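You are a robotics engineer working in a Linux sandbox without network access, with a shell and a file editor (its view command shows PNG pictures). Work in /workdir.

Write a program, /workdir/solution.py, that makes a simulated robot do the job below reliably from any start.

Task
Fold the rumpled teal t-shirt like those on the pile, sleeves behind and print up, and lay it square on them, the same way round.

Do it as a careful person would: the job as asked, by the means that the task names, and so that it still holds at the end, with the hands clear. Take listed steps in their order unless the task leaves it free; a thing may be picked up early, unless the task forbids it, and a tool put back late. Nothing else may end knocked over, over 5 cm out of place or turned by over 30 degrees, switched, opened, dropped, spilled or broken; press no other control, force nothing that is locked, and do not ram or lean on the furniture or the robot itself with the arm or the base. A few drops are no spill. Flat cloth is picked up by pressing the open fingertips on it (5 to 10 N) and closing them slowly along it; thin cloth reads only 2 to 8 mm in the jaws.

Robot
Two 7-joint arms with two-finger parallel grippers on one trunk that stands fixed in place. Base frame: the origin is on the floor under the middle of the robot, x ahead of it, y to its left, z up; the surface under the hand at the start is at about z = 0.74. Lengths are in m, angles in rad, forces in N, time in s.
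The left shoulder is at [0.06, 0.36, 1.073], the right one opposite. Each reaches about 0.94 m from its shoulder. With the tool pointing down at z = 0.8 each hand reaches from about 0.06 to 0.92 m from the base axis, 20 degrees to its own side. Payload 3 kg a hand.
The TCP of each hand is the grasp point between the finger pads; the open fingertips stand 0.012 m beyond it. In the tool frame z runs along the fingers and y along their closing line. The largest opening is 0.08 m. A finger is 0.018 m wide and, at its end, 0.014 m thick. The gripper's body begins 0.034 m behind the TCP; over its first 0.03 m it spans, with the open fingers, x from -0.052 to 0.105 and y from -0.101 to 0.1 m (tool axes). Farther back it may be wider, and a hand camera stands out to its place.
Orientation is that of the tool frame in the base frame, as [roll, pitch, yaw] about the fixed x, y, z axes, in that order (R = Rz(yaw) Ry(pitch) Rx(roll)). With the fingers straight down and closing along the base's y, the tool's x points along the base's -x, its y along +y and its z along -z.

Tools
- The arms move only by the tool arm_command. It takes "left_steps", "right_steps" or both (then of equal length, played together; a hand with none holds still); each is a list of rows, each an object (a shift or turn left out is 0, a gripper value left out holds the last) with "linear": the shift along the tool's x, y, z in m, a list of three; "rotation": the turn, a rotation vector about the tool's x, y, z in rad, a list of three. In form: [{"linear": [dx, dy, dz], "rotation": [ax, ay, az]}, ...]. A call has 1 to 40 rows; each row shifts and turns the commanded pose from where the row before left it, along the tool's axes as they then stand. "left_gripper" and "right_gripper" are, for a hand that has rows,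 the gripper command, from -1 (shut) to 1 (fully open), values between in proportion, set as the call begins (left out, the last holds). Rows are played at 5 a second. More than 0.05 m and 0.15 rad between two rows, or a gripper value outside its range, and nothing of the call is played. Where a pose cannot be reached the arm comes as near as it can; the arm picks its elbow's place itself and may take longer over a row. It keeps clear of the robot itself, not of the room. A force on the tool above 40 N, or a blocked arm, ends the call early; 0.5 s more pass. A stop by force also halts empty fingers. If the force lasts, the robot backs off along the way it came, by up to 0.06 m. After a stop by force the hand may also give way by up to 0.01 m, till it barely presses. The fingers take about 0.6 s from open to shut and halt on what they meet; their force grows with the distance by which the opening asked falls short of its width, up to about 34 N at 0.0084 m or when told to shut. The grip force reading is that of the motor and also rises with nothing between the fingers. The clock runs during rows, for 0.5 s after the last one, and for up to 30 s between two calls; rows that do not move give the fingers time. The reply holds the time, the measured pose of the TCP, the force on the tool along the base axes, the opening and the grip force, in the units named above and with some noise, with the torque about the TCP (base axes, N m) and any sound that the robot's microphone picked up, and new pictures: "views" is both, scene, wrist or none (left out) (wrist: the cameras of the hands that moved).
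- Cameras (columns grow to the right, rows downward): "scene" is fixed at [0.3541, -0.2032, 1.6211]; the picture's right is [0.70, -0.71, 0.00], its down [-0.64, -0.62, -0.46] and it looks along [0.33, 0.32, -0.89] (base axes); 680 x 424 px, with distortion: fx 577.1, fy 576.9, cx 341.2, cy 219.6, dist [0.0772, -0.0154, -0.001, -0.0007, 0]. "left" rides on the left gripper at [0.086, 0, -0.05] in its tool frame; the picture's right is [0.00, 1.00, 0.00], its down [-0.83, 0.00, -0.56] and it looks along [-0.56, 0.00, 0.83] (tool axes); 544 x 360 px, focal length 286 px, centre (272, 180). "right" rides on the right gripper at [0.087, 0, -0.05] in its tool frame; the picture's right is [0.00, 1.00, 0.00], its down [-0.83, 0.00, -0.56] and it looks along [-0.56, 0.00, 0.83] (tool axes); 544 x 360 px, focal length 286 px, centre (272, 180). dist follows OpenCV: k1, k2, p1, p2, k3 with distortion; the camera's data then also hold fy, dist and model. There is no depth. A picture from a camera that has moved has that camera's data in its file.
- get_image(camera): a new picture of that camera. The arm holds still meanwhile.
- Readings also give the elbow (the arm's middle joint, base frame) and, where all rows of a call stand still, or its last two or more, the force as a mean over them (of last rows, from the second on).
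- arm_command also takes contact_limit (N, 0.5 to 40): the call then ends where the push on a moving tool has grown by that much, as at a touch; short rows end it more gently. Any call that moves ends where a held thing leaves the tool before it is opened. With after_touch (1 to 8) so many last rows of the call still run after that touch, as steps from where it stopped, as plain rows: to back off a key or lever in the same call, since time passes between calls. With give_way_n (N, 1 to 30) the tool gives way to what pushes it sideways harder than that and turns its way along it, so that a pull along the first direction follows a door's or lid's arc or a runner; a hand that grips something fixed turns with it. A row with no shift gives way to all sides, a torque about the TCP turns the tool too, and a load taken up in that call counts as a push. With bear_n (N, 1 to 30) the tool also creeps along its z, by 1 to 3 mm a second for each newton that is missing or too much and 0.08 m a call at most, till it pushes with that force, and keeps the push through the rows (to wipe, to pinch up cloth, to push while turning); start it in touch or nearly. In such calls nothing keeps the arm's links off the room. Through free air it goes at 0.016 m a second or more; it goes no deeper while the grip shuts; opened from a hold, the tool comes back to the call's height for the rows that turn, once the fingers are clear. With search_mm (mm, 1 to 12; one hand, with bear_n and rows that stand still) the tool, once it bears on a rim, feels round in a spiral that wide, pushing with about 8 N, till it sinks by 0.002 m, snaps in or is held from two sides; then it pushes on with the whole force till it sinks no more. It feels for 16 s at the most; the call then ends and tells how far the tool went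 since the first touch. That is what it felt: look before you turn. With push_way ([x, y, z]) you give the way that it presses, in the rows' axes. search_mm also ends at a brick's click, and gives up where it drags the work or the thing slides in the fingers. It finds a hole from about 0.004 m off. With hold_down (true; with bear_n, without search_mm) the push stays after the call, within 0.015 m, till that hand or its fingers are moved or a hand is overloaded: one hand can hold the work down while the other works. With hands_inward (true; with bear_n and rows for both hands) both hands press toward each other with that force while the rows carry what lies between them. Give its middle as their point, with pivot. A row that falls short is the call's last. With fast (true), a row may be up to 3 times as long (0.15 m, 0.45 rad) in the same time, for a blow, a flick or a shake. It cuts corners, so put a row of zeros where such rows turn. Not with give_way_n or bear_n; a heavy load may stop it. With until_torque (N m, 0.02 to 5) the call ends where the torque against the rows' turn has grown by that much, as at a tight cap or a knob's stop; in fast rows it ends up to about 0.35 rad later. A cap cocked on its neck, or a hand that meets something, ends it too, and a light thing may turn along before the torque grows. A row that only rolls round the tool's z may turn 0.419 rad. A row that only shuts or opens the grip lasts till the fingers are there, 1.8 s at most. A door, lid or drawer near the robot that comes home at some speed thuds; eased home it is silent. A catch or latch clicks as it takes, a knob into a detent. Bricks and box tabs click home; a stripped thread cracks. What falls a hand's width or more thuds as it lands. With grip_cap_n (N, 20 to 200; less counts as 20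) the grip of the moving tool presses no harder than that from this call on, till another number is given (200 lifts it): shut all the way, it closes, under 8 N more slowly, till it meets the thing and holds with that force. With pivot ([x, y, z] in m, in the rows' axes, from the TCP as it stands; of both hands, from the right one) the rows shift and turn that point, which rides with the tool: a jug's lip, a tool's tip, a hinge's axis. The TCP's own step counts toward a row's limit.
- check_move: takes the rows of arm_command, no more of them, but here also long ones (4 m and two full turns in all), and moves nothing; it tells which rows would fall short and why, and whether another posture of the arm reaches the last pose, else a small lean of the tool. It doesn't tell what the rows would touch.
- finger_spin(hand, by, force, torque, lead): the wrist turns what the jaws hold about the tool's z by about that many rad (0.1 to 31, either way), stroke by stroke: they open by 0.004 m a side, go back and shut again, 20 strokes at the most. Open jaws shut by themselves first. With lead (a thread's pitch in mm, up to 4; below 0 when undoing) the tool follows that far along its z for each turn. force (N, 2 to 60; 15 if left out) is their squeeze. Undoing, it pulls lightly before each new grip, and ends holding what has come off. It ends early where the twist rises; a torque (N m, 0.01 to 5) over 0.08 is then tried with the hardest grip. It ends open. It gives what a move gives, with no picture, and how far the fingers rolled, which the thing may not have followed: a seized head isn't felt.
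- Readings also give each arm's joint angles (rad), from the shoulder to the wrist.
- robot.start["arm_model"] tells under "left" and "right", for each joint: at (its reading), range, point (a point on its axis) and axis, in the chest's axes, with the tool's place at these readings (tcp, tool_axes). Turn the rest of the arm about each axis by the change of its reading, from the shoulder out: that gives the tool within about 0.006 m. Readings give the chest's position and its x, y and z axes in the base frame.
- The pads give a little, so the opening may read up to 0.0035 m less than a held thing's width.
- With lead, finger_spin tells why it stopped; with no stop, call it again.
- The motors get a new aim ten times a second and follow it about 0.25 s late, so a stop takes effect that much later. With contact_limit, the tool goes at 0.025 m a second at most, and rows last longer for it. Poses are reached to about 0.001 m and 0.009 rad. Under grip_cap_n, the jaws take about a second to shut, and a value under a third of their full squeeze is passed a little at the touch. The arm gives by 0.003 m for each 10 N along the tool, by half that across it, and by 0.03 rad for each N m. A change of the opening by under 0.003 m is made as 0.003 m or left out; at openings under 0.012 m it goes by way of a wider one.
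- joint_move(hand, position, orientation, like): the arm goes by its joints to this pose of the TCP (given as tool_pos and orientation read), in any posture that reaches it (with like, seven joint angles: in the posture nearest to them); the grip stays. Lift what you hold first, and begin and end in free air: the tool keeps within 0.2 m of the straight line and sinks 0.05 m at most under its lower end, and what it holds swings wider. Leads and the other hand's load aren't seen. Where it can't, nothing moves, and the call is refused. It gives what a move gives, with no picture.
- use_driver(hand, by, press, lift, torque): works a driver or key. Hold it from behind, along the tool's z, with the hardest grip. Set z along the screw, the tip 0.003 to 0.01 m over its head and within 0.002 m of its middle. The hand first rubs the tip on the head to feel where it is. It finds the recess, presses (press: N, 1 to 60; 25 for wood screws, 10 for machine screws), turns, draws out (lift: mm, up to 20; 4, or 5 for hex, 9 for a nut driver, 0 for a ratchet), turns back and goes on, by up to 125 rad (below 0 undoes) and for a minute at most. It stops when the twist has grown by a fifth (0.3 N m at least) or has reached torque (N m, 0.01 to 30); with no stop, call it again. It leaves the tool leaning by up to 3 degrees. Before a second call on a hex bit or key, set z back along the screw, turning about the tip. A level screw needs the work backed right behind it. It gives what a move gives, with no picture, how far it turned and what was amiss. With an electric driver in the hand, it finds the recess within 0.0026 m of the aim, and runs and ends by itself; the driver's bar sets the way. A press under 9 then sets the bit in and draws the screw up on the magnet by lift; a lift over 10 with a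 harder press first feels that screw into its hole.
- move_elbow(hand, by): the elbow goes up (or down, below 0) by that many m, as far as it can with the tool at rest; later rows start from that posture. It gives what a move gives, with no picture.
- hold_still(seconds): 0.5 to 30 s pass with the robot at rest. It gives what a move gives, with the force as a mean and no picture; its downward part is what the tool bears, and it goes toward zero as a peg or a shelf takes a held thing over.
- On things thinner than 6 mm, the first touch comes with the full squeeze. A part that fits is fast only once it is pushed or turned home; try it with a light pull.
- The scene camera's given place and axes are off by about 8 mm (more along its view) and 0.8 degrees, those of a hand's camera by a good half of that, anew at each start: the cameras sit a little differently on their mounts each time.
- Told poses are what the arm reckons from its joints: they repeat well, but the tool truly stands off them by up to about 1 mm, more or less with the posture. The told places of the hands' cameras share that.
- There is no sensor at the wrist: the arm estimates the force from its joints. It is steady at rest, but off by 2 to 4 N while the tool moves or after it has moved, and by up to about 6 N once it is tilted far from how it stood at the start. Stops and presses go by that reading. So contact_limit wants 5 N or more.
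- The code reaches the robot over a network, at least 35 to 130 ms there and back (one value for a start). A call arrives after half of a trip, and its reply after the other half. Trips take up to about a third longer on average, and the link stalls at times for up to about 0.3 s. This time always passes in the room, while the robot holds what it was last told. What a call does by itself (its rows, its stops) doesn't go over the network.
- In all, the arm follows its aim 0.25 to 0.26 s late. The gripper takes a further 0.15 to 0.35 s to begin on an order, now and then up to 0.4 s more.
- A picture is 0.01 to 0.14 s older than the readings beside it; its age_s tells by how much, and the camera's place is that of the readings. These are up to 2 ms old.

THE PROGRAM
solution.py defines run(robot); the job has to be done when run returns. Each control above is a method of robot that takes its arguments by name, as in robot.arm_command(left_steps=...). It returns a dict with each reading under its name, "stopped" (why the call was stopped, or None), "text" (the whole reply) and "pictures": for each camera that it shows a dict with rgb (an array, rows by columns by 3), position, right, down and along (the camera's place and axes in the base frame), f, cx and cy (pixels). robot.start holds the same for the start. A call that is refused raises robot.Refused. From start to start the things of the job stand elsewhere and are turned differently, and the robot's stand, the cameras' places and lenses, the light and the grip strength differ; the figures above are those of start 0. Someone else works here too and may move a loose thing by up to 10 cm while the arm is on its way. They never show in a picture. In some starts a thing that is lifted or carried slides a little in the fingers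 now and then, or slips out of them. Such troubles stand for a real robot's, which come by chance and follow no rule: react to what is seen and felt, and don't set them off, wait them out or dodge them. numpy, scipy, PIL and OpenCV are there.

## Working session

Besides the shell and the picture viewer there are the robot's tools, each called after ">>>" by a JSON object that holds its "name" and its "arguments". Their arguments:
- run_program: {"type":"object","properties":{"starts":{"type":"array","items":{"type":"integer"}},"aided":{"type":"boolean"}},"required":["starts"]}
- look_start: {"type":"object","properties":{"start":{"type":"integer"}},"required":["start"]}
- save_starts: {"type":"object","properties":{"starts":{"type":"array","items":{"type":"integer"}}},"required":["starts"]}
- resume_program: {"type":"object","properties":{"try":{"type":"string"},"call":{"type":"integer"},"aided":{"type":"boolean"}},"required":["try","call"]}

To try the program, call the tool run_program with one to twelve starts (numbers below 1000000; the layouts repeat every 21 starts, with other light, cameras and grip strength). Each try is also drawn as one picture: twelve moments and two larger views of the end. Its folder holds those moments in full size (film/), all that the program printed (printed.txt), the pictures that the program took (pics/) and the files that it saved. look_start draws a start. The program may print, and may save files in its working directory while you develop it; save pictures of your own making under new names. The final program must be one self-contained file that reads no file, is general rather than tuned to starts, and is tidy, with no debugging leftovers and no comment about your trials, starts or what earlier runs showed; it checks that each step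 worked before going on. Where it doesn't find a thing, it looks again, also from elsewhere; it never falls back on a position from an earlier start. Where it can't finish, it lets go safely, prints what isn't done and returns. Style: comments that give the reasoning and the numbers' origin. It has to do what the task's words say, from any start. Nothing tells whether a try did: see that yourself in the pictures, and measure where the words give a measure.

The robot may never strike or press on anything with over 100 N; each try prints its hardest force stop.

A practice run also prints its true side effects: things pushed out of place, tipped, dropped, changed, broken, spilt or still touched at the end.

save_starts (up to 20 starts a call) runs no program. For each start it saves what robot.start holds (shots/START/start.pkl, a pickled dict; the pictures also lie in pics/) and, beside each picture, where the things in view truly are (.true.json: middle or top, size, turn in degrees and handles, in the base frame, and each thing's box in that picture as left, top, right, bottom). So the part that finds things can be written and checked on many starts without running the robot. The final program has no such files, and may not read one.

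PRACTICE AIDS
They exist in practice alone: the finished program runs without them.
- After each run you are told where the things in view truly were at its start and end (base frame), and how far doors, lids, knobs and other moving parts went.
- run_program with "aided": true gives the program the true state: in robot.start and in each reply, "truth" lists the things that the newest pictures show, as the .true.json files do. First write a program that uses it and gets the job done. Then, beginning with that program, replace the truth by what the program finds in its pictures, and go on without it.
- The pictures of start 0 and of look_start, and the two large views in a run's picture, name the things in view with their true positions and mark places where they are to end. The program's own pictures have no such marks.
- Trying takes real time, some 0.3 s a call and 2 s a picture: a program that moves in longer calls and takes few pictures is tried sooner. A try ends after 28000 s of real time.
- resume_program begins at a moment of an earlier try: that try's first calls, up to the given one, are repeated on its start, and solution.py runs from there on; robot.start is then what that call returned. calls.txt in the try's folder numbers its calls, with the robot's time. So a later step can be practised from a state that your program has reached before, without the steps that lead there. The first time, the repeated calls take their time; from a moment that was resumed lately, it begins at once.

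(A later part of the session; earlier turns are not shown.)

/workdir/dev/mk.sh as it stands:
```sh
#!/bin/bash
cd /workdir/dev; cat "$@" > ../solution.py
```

```bash
cd /workdir; ls; ls src runs | head -100; wc -l src/*.py; cat src/mk.sh; cat src/a_head.py
```

```text
crop.py
dev
fake.py
last.sh
m.png
m1.png
m_o.png
m_scene.png
masks.py
mont.py
pics
pics.py
runs
seq.py
shots
show.py
solution.py
src
src_v1
start0
t1.py
t2.py
t3.py
tools.py
runs:
002_start1
003_start0
004_start0
005_start10
005_start12
005_start2
006_start0
006_start1
006_start13
006_start14
006_start16
006_start2
006_start3
006_start4
006_start5
006_start6
006_start7
006_start8
007_start10
007_start12
007_start17
007_start18
007_start2
007_start6
008_start12
009_start10
009_start12
009_start17
009_start18
009_start2
009_start6
010_start0
010_start1
010_start10
010_start11
010_start12
010_start17
010_start18
010_start2
010_start3
010_start6
010_start7
010_start9
011_start0
011_start1
011_start10
011_start11
011_start12
011_start17
011_start18
011_start2
011_start3
011_start6
011_start7
011_start9
012_start0
012_start1
012_start10
012_start11
012_start12
012_start17
012_start18
012_start2
012_start3
012_start6
012_start7
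012_start9
013_start0
014_start0
015_start0
015_start11
015_start16
015_start17
015_start6
015_start7
016_start0

src:
a_head.py
b_vision.py
c_arm.py
d_arms.py
e_job.py
mk.sh
x1.py
x2.py
x3.py
x4.py
x5.py
x6.py
z_dev.py
   72 src/a_head.py
  196 src/b_vision.py
   91 src/c_arm.py
  185 src/d_arms.py
  522 src/e_job.py
   44 src/x1.py
   57 src/x2.py
   32 src/x3.py
   32 src/x4.py
   15 src/x5.py
   11 src/x6.py
   31 src/z_dev.py
 1288 total
#!/bin/bash
cd /workdir/src; cat a_head.py b_vision.py c_arm.py d_arms.py e_job.py "$@" > ../solution.py
"""Fold the rumpled t-shirt like those on the pile and lay it on them."""
import itertools

import cv2
import numpy as np
from scipy import ndimage
from scipy.optimize import least_squares
from scipy.spatial.transform import Rotation

HANDS = ("left", "right")
SIDE = {"left": 1, "right": -1}
OTHER = {"left": "right", "right": "left"}

TABLE = 0.74
PILE_TOP = TABLE + 0.042            # two folded shirts of 21 mm
PILE_SIZE = np.array([0.213, 0.176])  # outline of a folded shirt: length, width


class Setback(Exception):
    """A step did not come out as planned."""


class Miss(Setback):
    """The fingers closed on nothing, so the shirt lies as it did."""


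# ---------------------------------------------------------------- plane geometry

def wrap(a):
    return (a + np.pi) % (2 * np.pi) - np.pi


def unit(v):
    return np.asarray(v, float) / np.linalg.norm(v)


def way(a):
    return np.array([np.cos(a), np.sin(a)])


def angle(v):
    return np.arctan2(v[1], v[0])


def across(v):
    """v turned a quarter to the left."""
    return np.array([-v[1], v[0]])


def at(p, z):
    return np.array([p[0], p[1], z])


class Frame:
    """A place in the table's plane with two unit axes, which may be mirrored."""

    def __init__(self, origin, heading, mirror=1):
        self.origin, self.heading, self.mirror = np.asarray(origin, float), wrap(heading), mirror
        self.along = way(heading)
        self.aside = mirror * across(self.along)

    def world(self, local):
        return self.origin + np.asarray(local) @ [self.along, self.aside]

    def local(self, points):
        return (np.asarray(points)[..., :2] - self.origin) @ np.transpose([self.along, self.aside])

    def beyond(self, points, size):
        """How far points lie outside a rectangle of that size round the origin."""
        return (np.abs(self.local(points)) - size / 2).max(-1)
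```

```bash
cd /workdir; cat src/b_vision.py
```

```text
# ---------------------------------------------------------------- pictures

# Pictures are redrawn as maps of the table: rows run towards the robot, columns to its right.
CELL = 0.002
MAP_CORNER = np.array([1.2, 0.95])
MAP = MAP_CORNER - CELL * np.stack(np.mgrid[:550, :900], -1)


def project(picture, points):
    """Pixels of points in a hand camera's picture."""
    d = np.asarray(points, float) - picture["position"]
    depth = np.maximum(d @ picture["along"], 1e-3)
    return np.stack([picture["cx"] + picture["f"] * (d @ picture["right"]) / depth,
                     picture["cy"] + picture["f"] * (d @ picture["down"]) / depth], -1)


def redraw(picture, z):
    """The picture as a map of the level z, black where the camera does not look."""
    pixels = project(picture, np.dstack([MAP, np.full(MAP.shape[:2], z)])).astype("f4")
    return cv2.remap(picture["rgb"].astype("f4"), pixels[..., 0], pixels[..., 1], cv2.INTER_LINEAR)


def teal(image):
    """Green against red is 0.3 on the cloth, and 0 or less on table, floor and robot."""
    red, green, _ = cv2.split(cv2.GaussianBlur(image, (0, 0), 0.8))
    return (green - red) / (green + red + 12) > 0.09


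def area(mask):
    return mask.sum() * CELL ** 2


def regions(mask, least):
    """The connected parts of a mask of at least that area (m²), largest first."""
    labels, count = ndimage.label(mask)
    areas = np.bincount(labels.ravel(), minlength=count + 1)[1:] * CELL ** 2
    return [labels == i + 1 for i in np.argsort(-areas) if areas[i] >= least]


def cloth_and_print(image):
    """Masks of all cloth, and of what it encloses that is brighter than itself."""
    plain = ndimage.binary_opening(teal(image))
    cloth = ndimage.binary_fill_holes(plain)
    red = image[..., 0]
    return cloth, cloth & ~plain & (red > 1.5 * np.median(red[plain]) if plain.any() else False)


def edge_distance(mask):
    """A function for the distance of points from the mask's edge, negative inside."""
    field = CELL * (cv2.distanceTransform((~mask).astype("u1"), cv2.DIST_L2, 5)
                    - cv2.distanceTransform(mask.astype("u1"), cv2.DIST_L2, 5))
    return lambda points: ndimage.map_coordinates(
        field, np.moveaxis((MAP_CORNER - points) / CELL, -1, 0), order=1, mode="nearest")


def rim(mask):
    """The points along the outline of a mask, in order."""
    contours, _ = cv2.findContours(mask.astype("u1"), cv2.RETR_EXTERNAL, cv2.CHAIN_APPROX_NONE)
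    column, row = max(contours, key=len)[:, 0].T
    return MAP[row, column]


def trace(corners, step=0.008):
    """Points along a line through these corners."""
    corners = np.asarray(corners, float)
    run = np.r_[0, np.cumsum(np.linalg.norm(np.diff(corners, axis=0), axis=1))]
    marks = np.linspace(0, run[-1], int(run[-1] / step) + 1)
    return np.stack([np.interp(marks, run, c) for c in corners.T], -1)


def settle(distance, outline, frame):
    """Shift and turn a frame till an outline given in it lies on the mask's edge.

    Returns the new frame and the outline's distances from the edge."""
    middle = outline.mean(0)

    def moved(x):
        turned = Frame((0, 0), frame.heading + x[2], frame.mirror)
        return Frame(frame.world(middle) + x[:2] - turned.world(middle), turned.heading, frame.mirror)

    # Misfits over 3 mm count for less and less, so a hidden stretch does not pull.
    fit = least_squares(lambda x: np.r_[distance(moved(x).world(outline)), 0.05 * x[:2], 0.01 * x[2]],
                        np.zeros(3), loss="cauchy", f_scale=0.003, x_scale=[1, 1, 8])
    return moved(fit.x), fit.fun[:-3]


# The outline of a folded shirt, from its middle towards the collar and to its side: the
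# shoulders slope, the collar's corners stand highest. Its print lies 45 mm below the middle.
FOLDED = trace([(0.097, 0), (0.106, 0.048), (0.088, 0.086), (-0.1, 0.084), (-0.106, 0.07),
                (-0.106, -0.07), (-0.1, -0.084), (0.088, -0.086), (0.106, -0.048), (0.097, 0)])
PRINT_BELOW = 0.045


def print_marks(image):
    """The middles of all prints in a map, each weighted by its brightness."""
    _, ink = cloth_and_print(image)
    marks = []
    for patch in regions(ndimage.binary_dilation(ink, iterations=5), 0.003):
        red = image[..., 0][patch]
        weight = np.maximum(red - np.percentile(red, 25) * 1.25, 0)
        marks.append(weight @ MAP[patch] / weight.sum())
    return marks


def find_folded(picture, z):
    """Frames of all folded shirts that show their print, the best fitting first."""
    image = redraw(picture, z)
    distance = edge_distance(cloth_and_print(image)[0])
    found = []
    for mark in print_marks(image):
        guesses = [Frame(mark + PRINT_BELOW * way(a), a) for a in np.arange(0, 2 * np.pi, 0.05)]
        guess = min(guesses, key=lambda f: np.minimum(np.abs(distance(f.world(FOLDED))), 0.02).mean())
        frame, gaps = settle(distance, FOLDED, guess)
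        if np.mean(np.abs(gaps) < 0.008) > 0.6 and gaps.max() < 0.02:
            found.append((np.abs(gaps).mean(), frame))
    return [frame for _, frame in sorted(found, key=lambda f: f[0])]


# Half the flat shirt's outline, measured in pictures: from the middle of the hem towards
# the collar, and towards one side.
LENGTH, HALF_WIDTH = 0.44, 0.154
COLLAR_CORNER, SLEEVE_TIP = np.array([LENGTH, 0.048]), np.array([0.335, 0.25])
NECK = trace([(0.433, -0.035), (0.427, -0.017), (0.427, 0.017), COLLAR_CORNER, (0.431, 0.062), (0.408, 0.125)], 0.005)
SLEEVE = trace([(0.397, 0.155), SLEEVE_TIP, (0.258, 0.198), (0.272, 0.16)])
FLANK = trace([(0.21, 0.157), (0, HALF_WIDTH), (0, 0.03)])


def find_neck(mask, tolerance):
    """Look for the collar and the far shoulder lying flat. Returns the shirt's frame, or None."""
    distance = edge_distance(mask)
    neck, rest = NECK[::2], np.vstack([SLEEVE[::2], FLANK[:27:3]])

    def misfit(frame, shifts):
        # Other cloth may hide an edge, but no edge can lie on the bare table. Sleeve and flank
        # swing about more than the neck, so they count for less.
        costs = [np.where(gaps > 0, gaps, np.minimum(-gaps, 0.012)).mean(-1)
                 for gaps in (distance(shifts + frame.world(part)) for part in (neck, rest))]
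        return costs[0] + 0.15 * costs[1]

    corners, fits = rim(mask)[::2, None], []
    for mirror, aside in itertools.product((1, -1), np.arange(-1.2, 1.2, 0.1)):
        turned = Frame((0, 0), aside - mirror * np.pi / 2, mirror)
        shifts = corners - turned.world(COLLAR_CORNER)
        guess = Frame(shifts[misfit(turned, shifts).argmin(), 0], turned.heading, mirror)
        fits.append(settle(distance, NECK, guess)[0])
    frame = min(fits, key=lambda f: misfit(f, 0))
    return frame if misfit(frame, 0) < tolerance else None


def tip(points, direction, inset=0.016):
    """Where to pinch the corner of the cloth that stands out farthest in a direction."""
    reach = points @ direction
    end = points[reach > reach.max() - 0.004]
    end = end[np.linalg.norm(end - end.mean(0), axis=1).argmin()]
    near = points[np.linalg.norm(points - end, axis=1) < 0.04]
    return end + inset * unit(near.mean(0) - end)


def hem_corner(mask, neck):
    """Where to pinch the hem corner on the side of that shoulder."""
    return tip(MAP[mask], unit(neck.aside - 1.2 * neck.along))


def flat_side(mask, neck):
    """The shirt's frame if that whole side lies flat from collar to hem, else None."""
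    collar, corner = neck.world((0.427, 0)), hem_corner(mask, neck)
    turned = Frame((0, 0), angle(collar - corner) + neck.mirror * np.arctan2(0.143, 0.416), neck.mirror)
    guess = Frame(corner - turned.world((0.011, 0.143)), turned.heading, neck.mirror)
    flank, gaps = settle(edge_distance(mask), FLANK, guess)
    # The knit shears a little as it is laid; a pleat moves the collar by 35 mm or more.
    if np.abs(gaps).max() > 0.012 or np.linalg.norm(flank.local(collar) - (0.415, 0)) > 0.03:
        return None
    return Frame(flank.origin, angle(collar - flank.origin), neck.mirror)


def rectangle(mask):
    """Frame, size and filled share of the rectangle round a mask; the frame points about to the right."""
    outline = rim(mask)
    turned = min((Frame((0, 0), turn - np.pi / 2) for turn in np.arange(-0.5, 0.5, 0.01)),
                 key=lambda frame: np.ptp(frame.local(outline), axis=0).prod())
    local = turned.local(outline)
    size = np.ptp(local, axis=0) + CELL
    middle = turned.world((local.min(0) + local.max(0)) / 2)
    return Frame(middle, turned.heading), size, area(mask) / size.prod()


def end_corners(mask, frame, inset):
    """Where the hands pinch the two corners of the end that the frame points at."""
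    along, aside = frame.local(MAP[mask]).T
    grips = {}
    for hand, side in SIDE.items():
        out = (side * aside[along > along.max() - 0.04]).max() - 0.016
        grips[hand] = frame.world((along[np.abs(side * aside - out) < 0.008].max() - inset, side * out))
    return grips
```

```bash
cd /workdir; cat src/c_arm.py src/d_arms.py
```

```text
# ---------------------------------------------------------------- the arms' geometry
#
# A pose is [x, y, z, heading, lean x, lean y]. The heading points from the hand's camera to
# its fingers, and the jaws close across it; the lean tips the fingers that way from straight
# down. The functions here take whole arrays of poses.

def shoulder(hand):
    return np.array([0.06, 0.36 * SIDE[hand], 1.073])


def tool_axes(poses):
    poses = np.asarray(poses, float)
    none = np.zeros(poses.shape[:-1])
    lean = Rotation.from_rotvec(np.stack([poses[..., 5], -poses[..., 4], none], -1))
    spin = Rotation.from_rotvec(np.stack([none, none, poses[..., 3]], -1))
    return (lean * spin).as_matrix() @ np.diag([-1.0, 1.0, -1.0])


def usual(hand, heading):
    """The same heading within the wrist's range, whose middle points 0.8 rad inwards."""
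    return wrap(heading + 0.8 * SIDE[hand]) - 0.8 * SIDE[hand]


def dot(a, b):
    return (a * b).sum(-1, keepdims=True)


def wrist(hand, poses, axes):
    """The wrist lies 0.207 m behind the TCP and 0.088 m off the tool's axis (arm model)."""
    z = axes[..., 2]
    knuckle = poses[..., :3] - 0.207 * z
    back = shoulder(hand) - knuckle
    back -= dot(back, z) * z
    return knuckle + 0.088 * back / np.sqrt(dot(back, back))


def overreach(hand, poses):
    """By about how many metres poses are out of reach; negative within it."""
    poses = np.asarray(poses, float)
    axes = tool_axes(poses)
    too_far = np.linalg.norm(wrist(hand, poses, axes) - shoulder(hand), axis=-1) - 0.70
    out = poses[..., :2] - shoulder(hand)[:2]
    radius = np.linalg.norm(out, axis=-1)
    # The last joint turns the heading 1.8 rad outwards and 3.35 rad inwards from straight out.
    outwards = SIDE[hand] * (poses[..., 3] - np.arctan2(out[..., 1], out[..., 0]))
    twisted = 0.1 * np.maximum(outwards - 1.8, -3.35 - outwards)
    # Close to the shoulder the elbow cannot fold enough to point the fingers outwards.
    lean = dot(axes[..., :2, 2], out)[..., 0] / radius
    cramped = 0.2 * (lean - 1.3 * (radius - 0.25) - 1.2 * np.maximum(0, poses[..., 2] - 0.9))
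    return np.max([too_far, twisted, cramped], axis=0)


# The lowest corners of the gripper's body and camera, in the tool's axes.
UNDERSIDE = np.array([(x, s * y, -0.034) for x, y in ((0.105, 0.025), (0.03, 0.1), (-0.03, 0.1), (-0.052, 0.04))
                      for s in (1, -1)])
# Balls that cover gripper, camera and flange: place in the tool's axes, and radius.
HAND_BALLS = np.array([(0, -0.07, -0.07, 0.036), (0, -0.035, -0.07, 0.036), (0, 0, -0.07, 0.04),
                       (0, 0.035, -0.07, 0.036), (0, 0.07, -0.07, 0.036), (0.08, 0, -0.06, 0.032),
                       (0, 0, -0.13, 0.055), (0, 0, -0.19, 0.052), (0, 0, -0.25, 0.048)])
BALL_RADII = np.r_[HAND_BALLS[:, 3], [0.065] * 5]


def in_base(poses, axes, points):
    return poses[..., None, :3] + np.einsum("...ij,nj->...ni", axes, points)


def arm_balls(hand, poses):
    """Middles of balls that cover the hand and the forearm, with the elbow up."""
    axes = tool_axes(poses)
    joint = wrist(hand, poses, axes)
    span = np.linalg.norm(joint - shoulder(hand), axis=-1, keepdims=True)
    out = (joint - shoulder(hand)) / span
    up = [0, 0, 1] - out[..., 2:] * out
    foot = (0.327 ** 2 - 0.393 ** 2 + span ** 2) / (2 * span)  # upper arm and forearm
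    elbow = shoulder(hand) + foot * out + up * np.sqrt(np.maximum(0.327 ** 2 - foot ** 2, 0) / dot(up, up))
    forearm = np.stack([joint + t * (elbow - joint) for t in (0, 0.15, 0.3, 0.5, 0.75)], -2)
    return np.concatenate([in_base(poses, axes, HAND_BALLS[:, :3]), forearm], -2)


def arm_gaps(left, right):
    """The gap between the arms for each pair out of two lists of poses."""
    a, b = arm_balls("left", left).astype("f4"), arm_balls("right", right).astype("f4")
    gaps = np.linalg.norm(a[:, None, :, None] - b[None, :, None, :], axis=-1)
    return (gaps - BALL_RADII[:, None] - BALL_RADII).min((2, 3))


def tip_height(lean):
    """How far the fingertips (12 mm beyond the TCP, 18 mm wide) reach below the TCP."""
    return 0.012 * np.cos(lean) + 0.009 * np.abs(np.sin(lean))


# ---------------------------------------------------------------- driving the arms

class Arms:
    """Both arms with their jaws and cameras."""

    def __init__(self, robot):
        self.robot, self.reading = robot, robot.start
        self.aim = {}        # commanded places of hands that rest on something
        self.holding = set()
        self.pile = None
        self.mount_error = {hand: np.zeros(6) for hand in HANDS}

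    def place(self, hand):
        return np.array(self.reading[hand + "_tool_pos"], float)

    def axes(self, hand):
        return Rotation.from_euler("xyz", self.reading[hand + "_orientation"]).as_matrix()

    def pose(self, hand):
        axes = self.axes(hand)
        lean = axes[:2, 2] / np.sinc(np.arccos(np.clip(-axes[2, 2], -1, 1)) / np.pi)
        upright = Rotation.from_rotvec([-lean[1], lean[0], 0]).apply(axes[:, 1])
        return np.r_[self.place(hand), usual(hand, angle(upright) - np.pi / 2), lean]

    def shifted(self, hand, by):
        return self.pose(hand) + np.r_[by, 0, 0, 0]

    # -- choosing how to hold the hands

    def options(self, hand, point, heading, swing, pinching, flips):
        """Poses at a point, with headings up to swing from the one wished, and their faults.

        For a pinch the hand may be turned right round, the point is on the surface, and the
        hand leans only so that both fingertips stay level."""
        turns = np.linspace(-swing, swing, 2 * int(np.ceil(swing / 0.2)) + 1)
        if pinching:
            rows = [(*(point[:2] - 0.006 * np.sin(lean) * way(h)), point[2] + tip_height(lean) + 0.0005,
                     h, *(lean * way(h)), abs(turn))
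                    for turn, flip, lean in itertools.product(turns, flips, np.arange(-0.6, 0.41, 0.1))
                    for h in [usual(hand, heading + turn + flip)]]
        else:
            leans = [(0, 0)] + [r * way(a) for r in np.arange(0.15, 1.1, 0.15) for a in np.arange(12) * np.pi / 6]
            rows = [(*point, heading + turn, *lean, abs(turn)) for turn in turns for lean in leans]
        poses, turned = np.array(rows)[:, :6], np.array(rows)[:, 6]
        corners = in_base(poses, tool_axes(poses), UNDERSIDE)
        floor = np.full(corners.shape[:2], TABLE + 0.012)
        if self.pile:
            floor[self.pile.beyond(corners, PILE_SIZE) < 0.025] = PILE_TOP + 0.003
        faults = np.maximum(overreach(hand, poses), 0) + np.maximum((floor - corners[..., 2]).max(1), 0)
        # A centimetre of fault outweighs any lean, turn or twist of the wrist.
        costs = (100 * faults + 0.3 * turned + 0.3 * np.linalg.norm(poses[:, 4:], axis=1)
                 + 0.03 * np.abs(poses[:, 3] + 0.8 * SIDE[hand]))
        return poses, costs, faults

    def choose(self, wishes, swing=0.4, pinching=False, flips=(0, np.pi)):
        """The best poses for {hand: (point, heading)}, and by how much they fall short."""
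        found = {hand: self.options(hand, *wish, swing, pinching, flips) for hand, wish in wishes.items()}
        best = {hand: np.argsort(costs)[:120] for hand, (_, costs, _) in found.items()}
        picks, crowding = {hand: order[0] for hand, order in best.items()}, 0
        if len(found) == 2:
            crowded = np.maximum(0.04 - arm_gaps(*(found[h][0][best[h]] for h in HANDS)), 0)
            total = 30 * crowded + np.add.outer(*(found[h][1][best[h]] for h in HANDS))
            pair = np.unravel_index(total.argmin(), total.shape)
            picks, crowding = {h: best[h][i] for h, i in zip(HANDS, pair)}, crowded[pair] - 0.02
        return ({hand: found[hand][0][i] for hand, i in picks.items()},
                max(crowding, *(found[hand][2][i] for hand, i in picks.items())))

    def through(self, stages, turn=0):
        """Poses for a list of {hand: point}, each with about the hand's present heading plus turn."""
        return [self.choose({hand: (point, self.pose(hand)[3] + turn) for hand, point in stage.items()})[0]
                for stage in stages]

    # -- moving

    def command(self, **arguments):
        self.reading = self.robot.arm_command(**arguments)
        for hand in list(self.holding):
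            if self.reading[hand + "_width"] < 0.0007:  # empty jaws read 0, cloth 2 mm or more
                self.holding.discard(hand)
                raise Setback(f"the cloth slipped from the {hand} hand")
        return self.reading["stopped"]

    def move(self, stages, step=0.045, jaws=None, touching=False, **limits):
        """Go straight from each {hand: pose} to the next. Returns True if a limit ended it."""
        hands = [hand for hand in HANDS if any(hand in stage for stage in stages)]
        now = {hand: np.r_[self.aim.pop(hand, self.place(hand)), self.pose(hand)[3:]] for hand in hands}
        axes = {hand: self.axes(hand) for hand in hands}
        rows = {hand: [] for hand in hands}
        for stage in stages:
            change = {hand: stage.get(hand, now[hand]) - now[hand] for hand in hands}
            count = int(max(max(np.linalg.norm(c[:3]) / step, np.linalg.norm(c[3:]) / 0.125)
                            for c in change.values())) + 1
            for hand, _ in itertools.product(hands, range(count)):
                now[hand] = now[hand] + change[hand] / count
                turn = Rotation.from_matrix(axes[hand].T @ tool_axes(now[hand])).as_rotvec()
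                turn /= max(1, np.linalg.norm(turn) / 0.148)
                rows[hand].append({"linear": (axes[hand].T @ change[hand][:3] / count).tolist(),
                                   "rotation": turn.tolist()})
                axes[hand] = axes[hand] @ Rotation.from_rotvec(turn).as_matrix()
        for first in range(0, len(rows[hands[0]]), 40):
            arguments = {hand + "_steps": rows[hand][first:first + 40] for hand in hands}
            if jaws is not None:
                arguments.update({hand + "_gripper": jaws / 0.04 - 1 for hand in hands})
            stopped = self.command(**arguments, **limits)
            if stopped and limits:
                return True
            if stopped:
                raise Setback(stopped)
        if touching:
            self.aim.update({hand: now[hand][:3] for hand in hands})
        if max(np.linalg.norm(self.place(hand) - now[hand][:3]) for hand in hands) > 0.025:
            raise Setback("an arm fell short of its goal")
        return False

    def set_jaws(self, hands, opening):
        # Rows that barely move, since a row that stands still waits for the slowly closing jaws.
        arguments = {}
        for hand in hands:
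            arguments[hand + "_steps"] = [{"linear": [0.0002 * sign, 0, 0]} for sign in (1, -1)]
            arguments[hand + "_gripper"] = opening / 0.04 - 1
        self.command(**arguments)

    def pinch(self, wishes, swing=0.4, opening=0.03, clear=0.07, flips=(0, np.pi)):
        """Press the open fingertips on the cloth at {hand: (point, heading)} and close them."""
        poses, fault = self.choose({hand: (at(p, TABLE) if len(p) == 2 else p, heading)
                                    for hand, (p, heading) in wishes.items()}, swing, True, flips)
        if fault > 0.012:
            raise Setback("the cloth is out of reach")
        # The steps shrink towards the table, as the arm overshoots a sudden stop. The cloth's
        # own thickness then gives the 5 to 10 N of pressure.
        self.move([{hand: pose + [0, 0, above, 0, 0, 0] for hand, pose in poses.items()}
                   for above in (clear, 0.022, 0.009, 0.003, 0)], jaws=opening, touching=True)
        self.set_jaws(poses, 0.013)  # gather the cloth first, then squeeze it
        self.set_jaws(poses, 0)
        caught = {hand for hand in poses if self.reading[hand + "_width"] > 0.001}
        self.holding |= caught
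        if caught != set(poses):
            raise Miss("the fingers missed the cloth")

    def release(self, hands, opening=0.03, rise=0.07):
        hands = list(hands)
        self.holding -= set(hands)
        self.set_jaws(hands, opening)
        self.move([{hand: self.shifted(hand, [0, 0, rise]) for hand in hands}])

    def brush_off(self, direction):
        """Let go at the end of a fold, and brush on over the cloth.

        Its edge is doubled back in the jaws. The rear finger strokes it out, while the hand
        tips so that the front finger clears what lies ahead."""
        self.holding.clear()
        self.set_jaws(HANDS, 0.055)
        self.move([{hand: self.pose(hand) + np.r_[0.05 * direction, up, 0, 0.2 * direction] for hand in HANDS}
                   for up in (0.005, 0.07)], step=0.02)

    # -- cameras

    def raw_picture(self, hand):
        return self.robot.get_image(camera=hand)["pictures"][hand]

    def picture(self, hand):
        return remounted(self.raw_picture(hand), self.mount_error[hand])


def remounted(picture, error):
    """The picture with its camera shifted and turned by error, given in the camera's axes."""
    axes = np.transpose([picture["right"], picture["down"], picture["along"]])
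    right, down, along = (axes @ Rotation.from_rotvec(error[3:]).as_matrix()).T
    return {**picture, "position": picture["position"] + axes @ error[:3],
            "right": right, "down": down, "along": along}


def camera_pose(target, heading, lean, distance, off_centre=(0, 0)):
    """The pose from which a hand's camera sees the target that far off its axis (tangents)."""
    pose = np.r_[0, 0, 0, heading, lean * way(heading)]
    right, down = off_centre
    ray = unit([-0.56 - 0.83 * down, right, 0.83 - 0.56 * down])  # the camera's axes in the tool's
    pose[:3] = target - tool_axes(pose) @ ([0.086, 0, -0.05] + distance * ray)
    return pose


def parked(hand):
    return np.array([0.42, 0.56 * SIDE[hand], 1.06, -0.5 * SIDE[hand], 0, 0])
```

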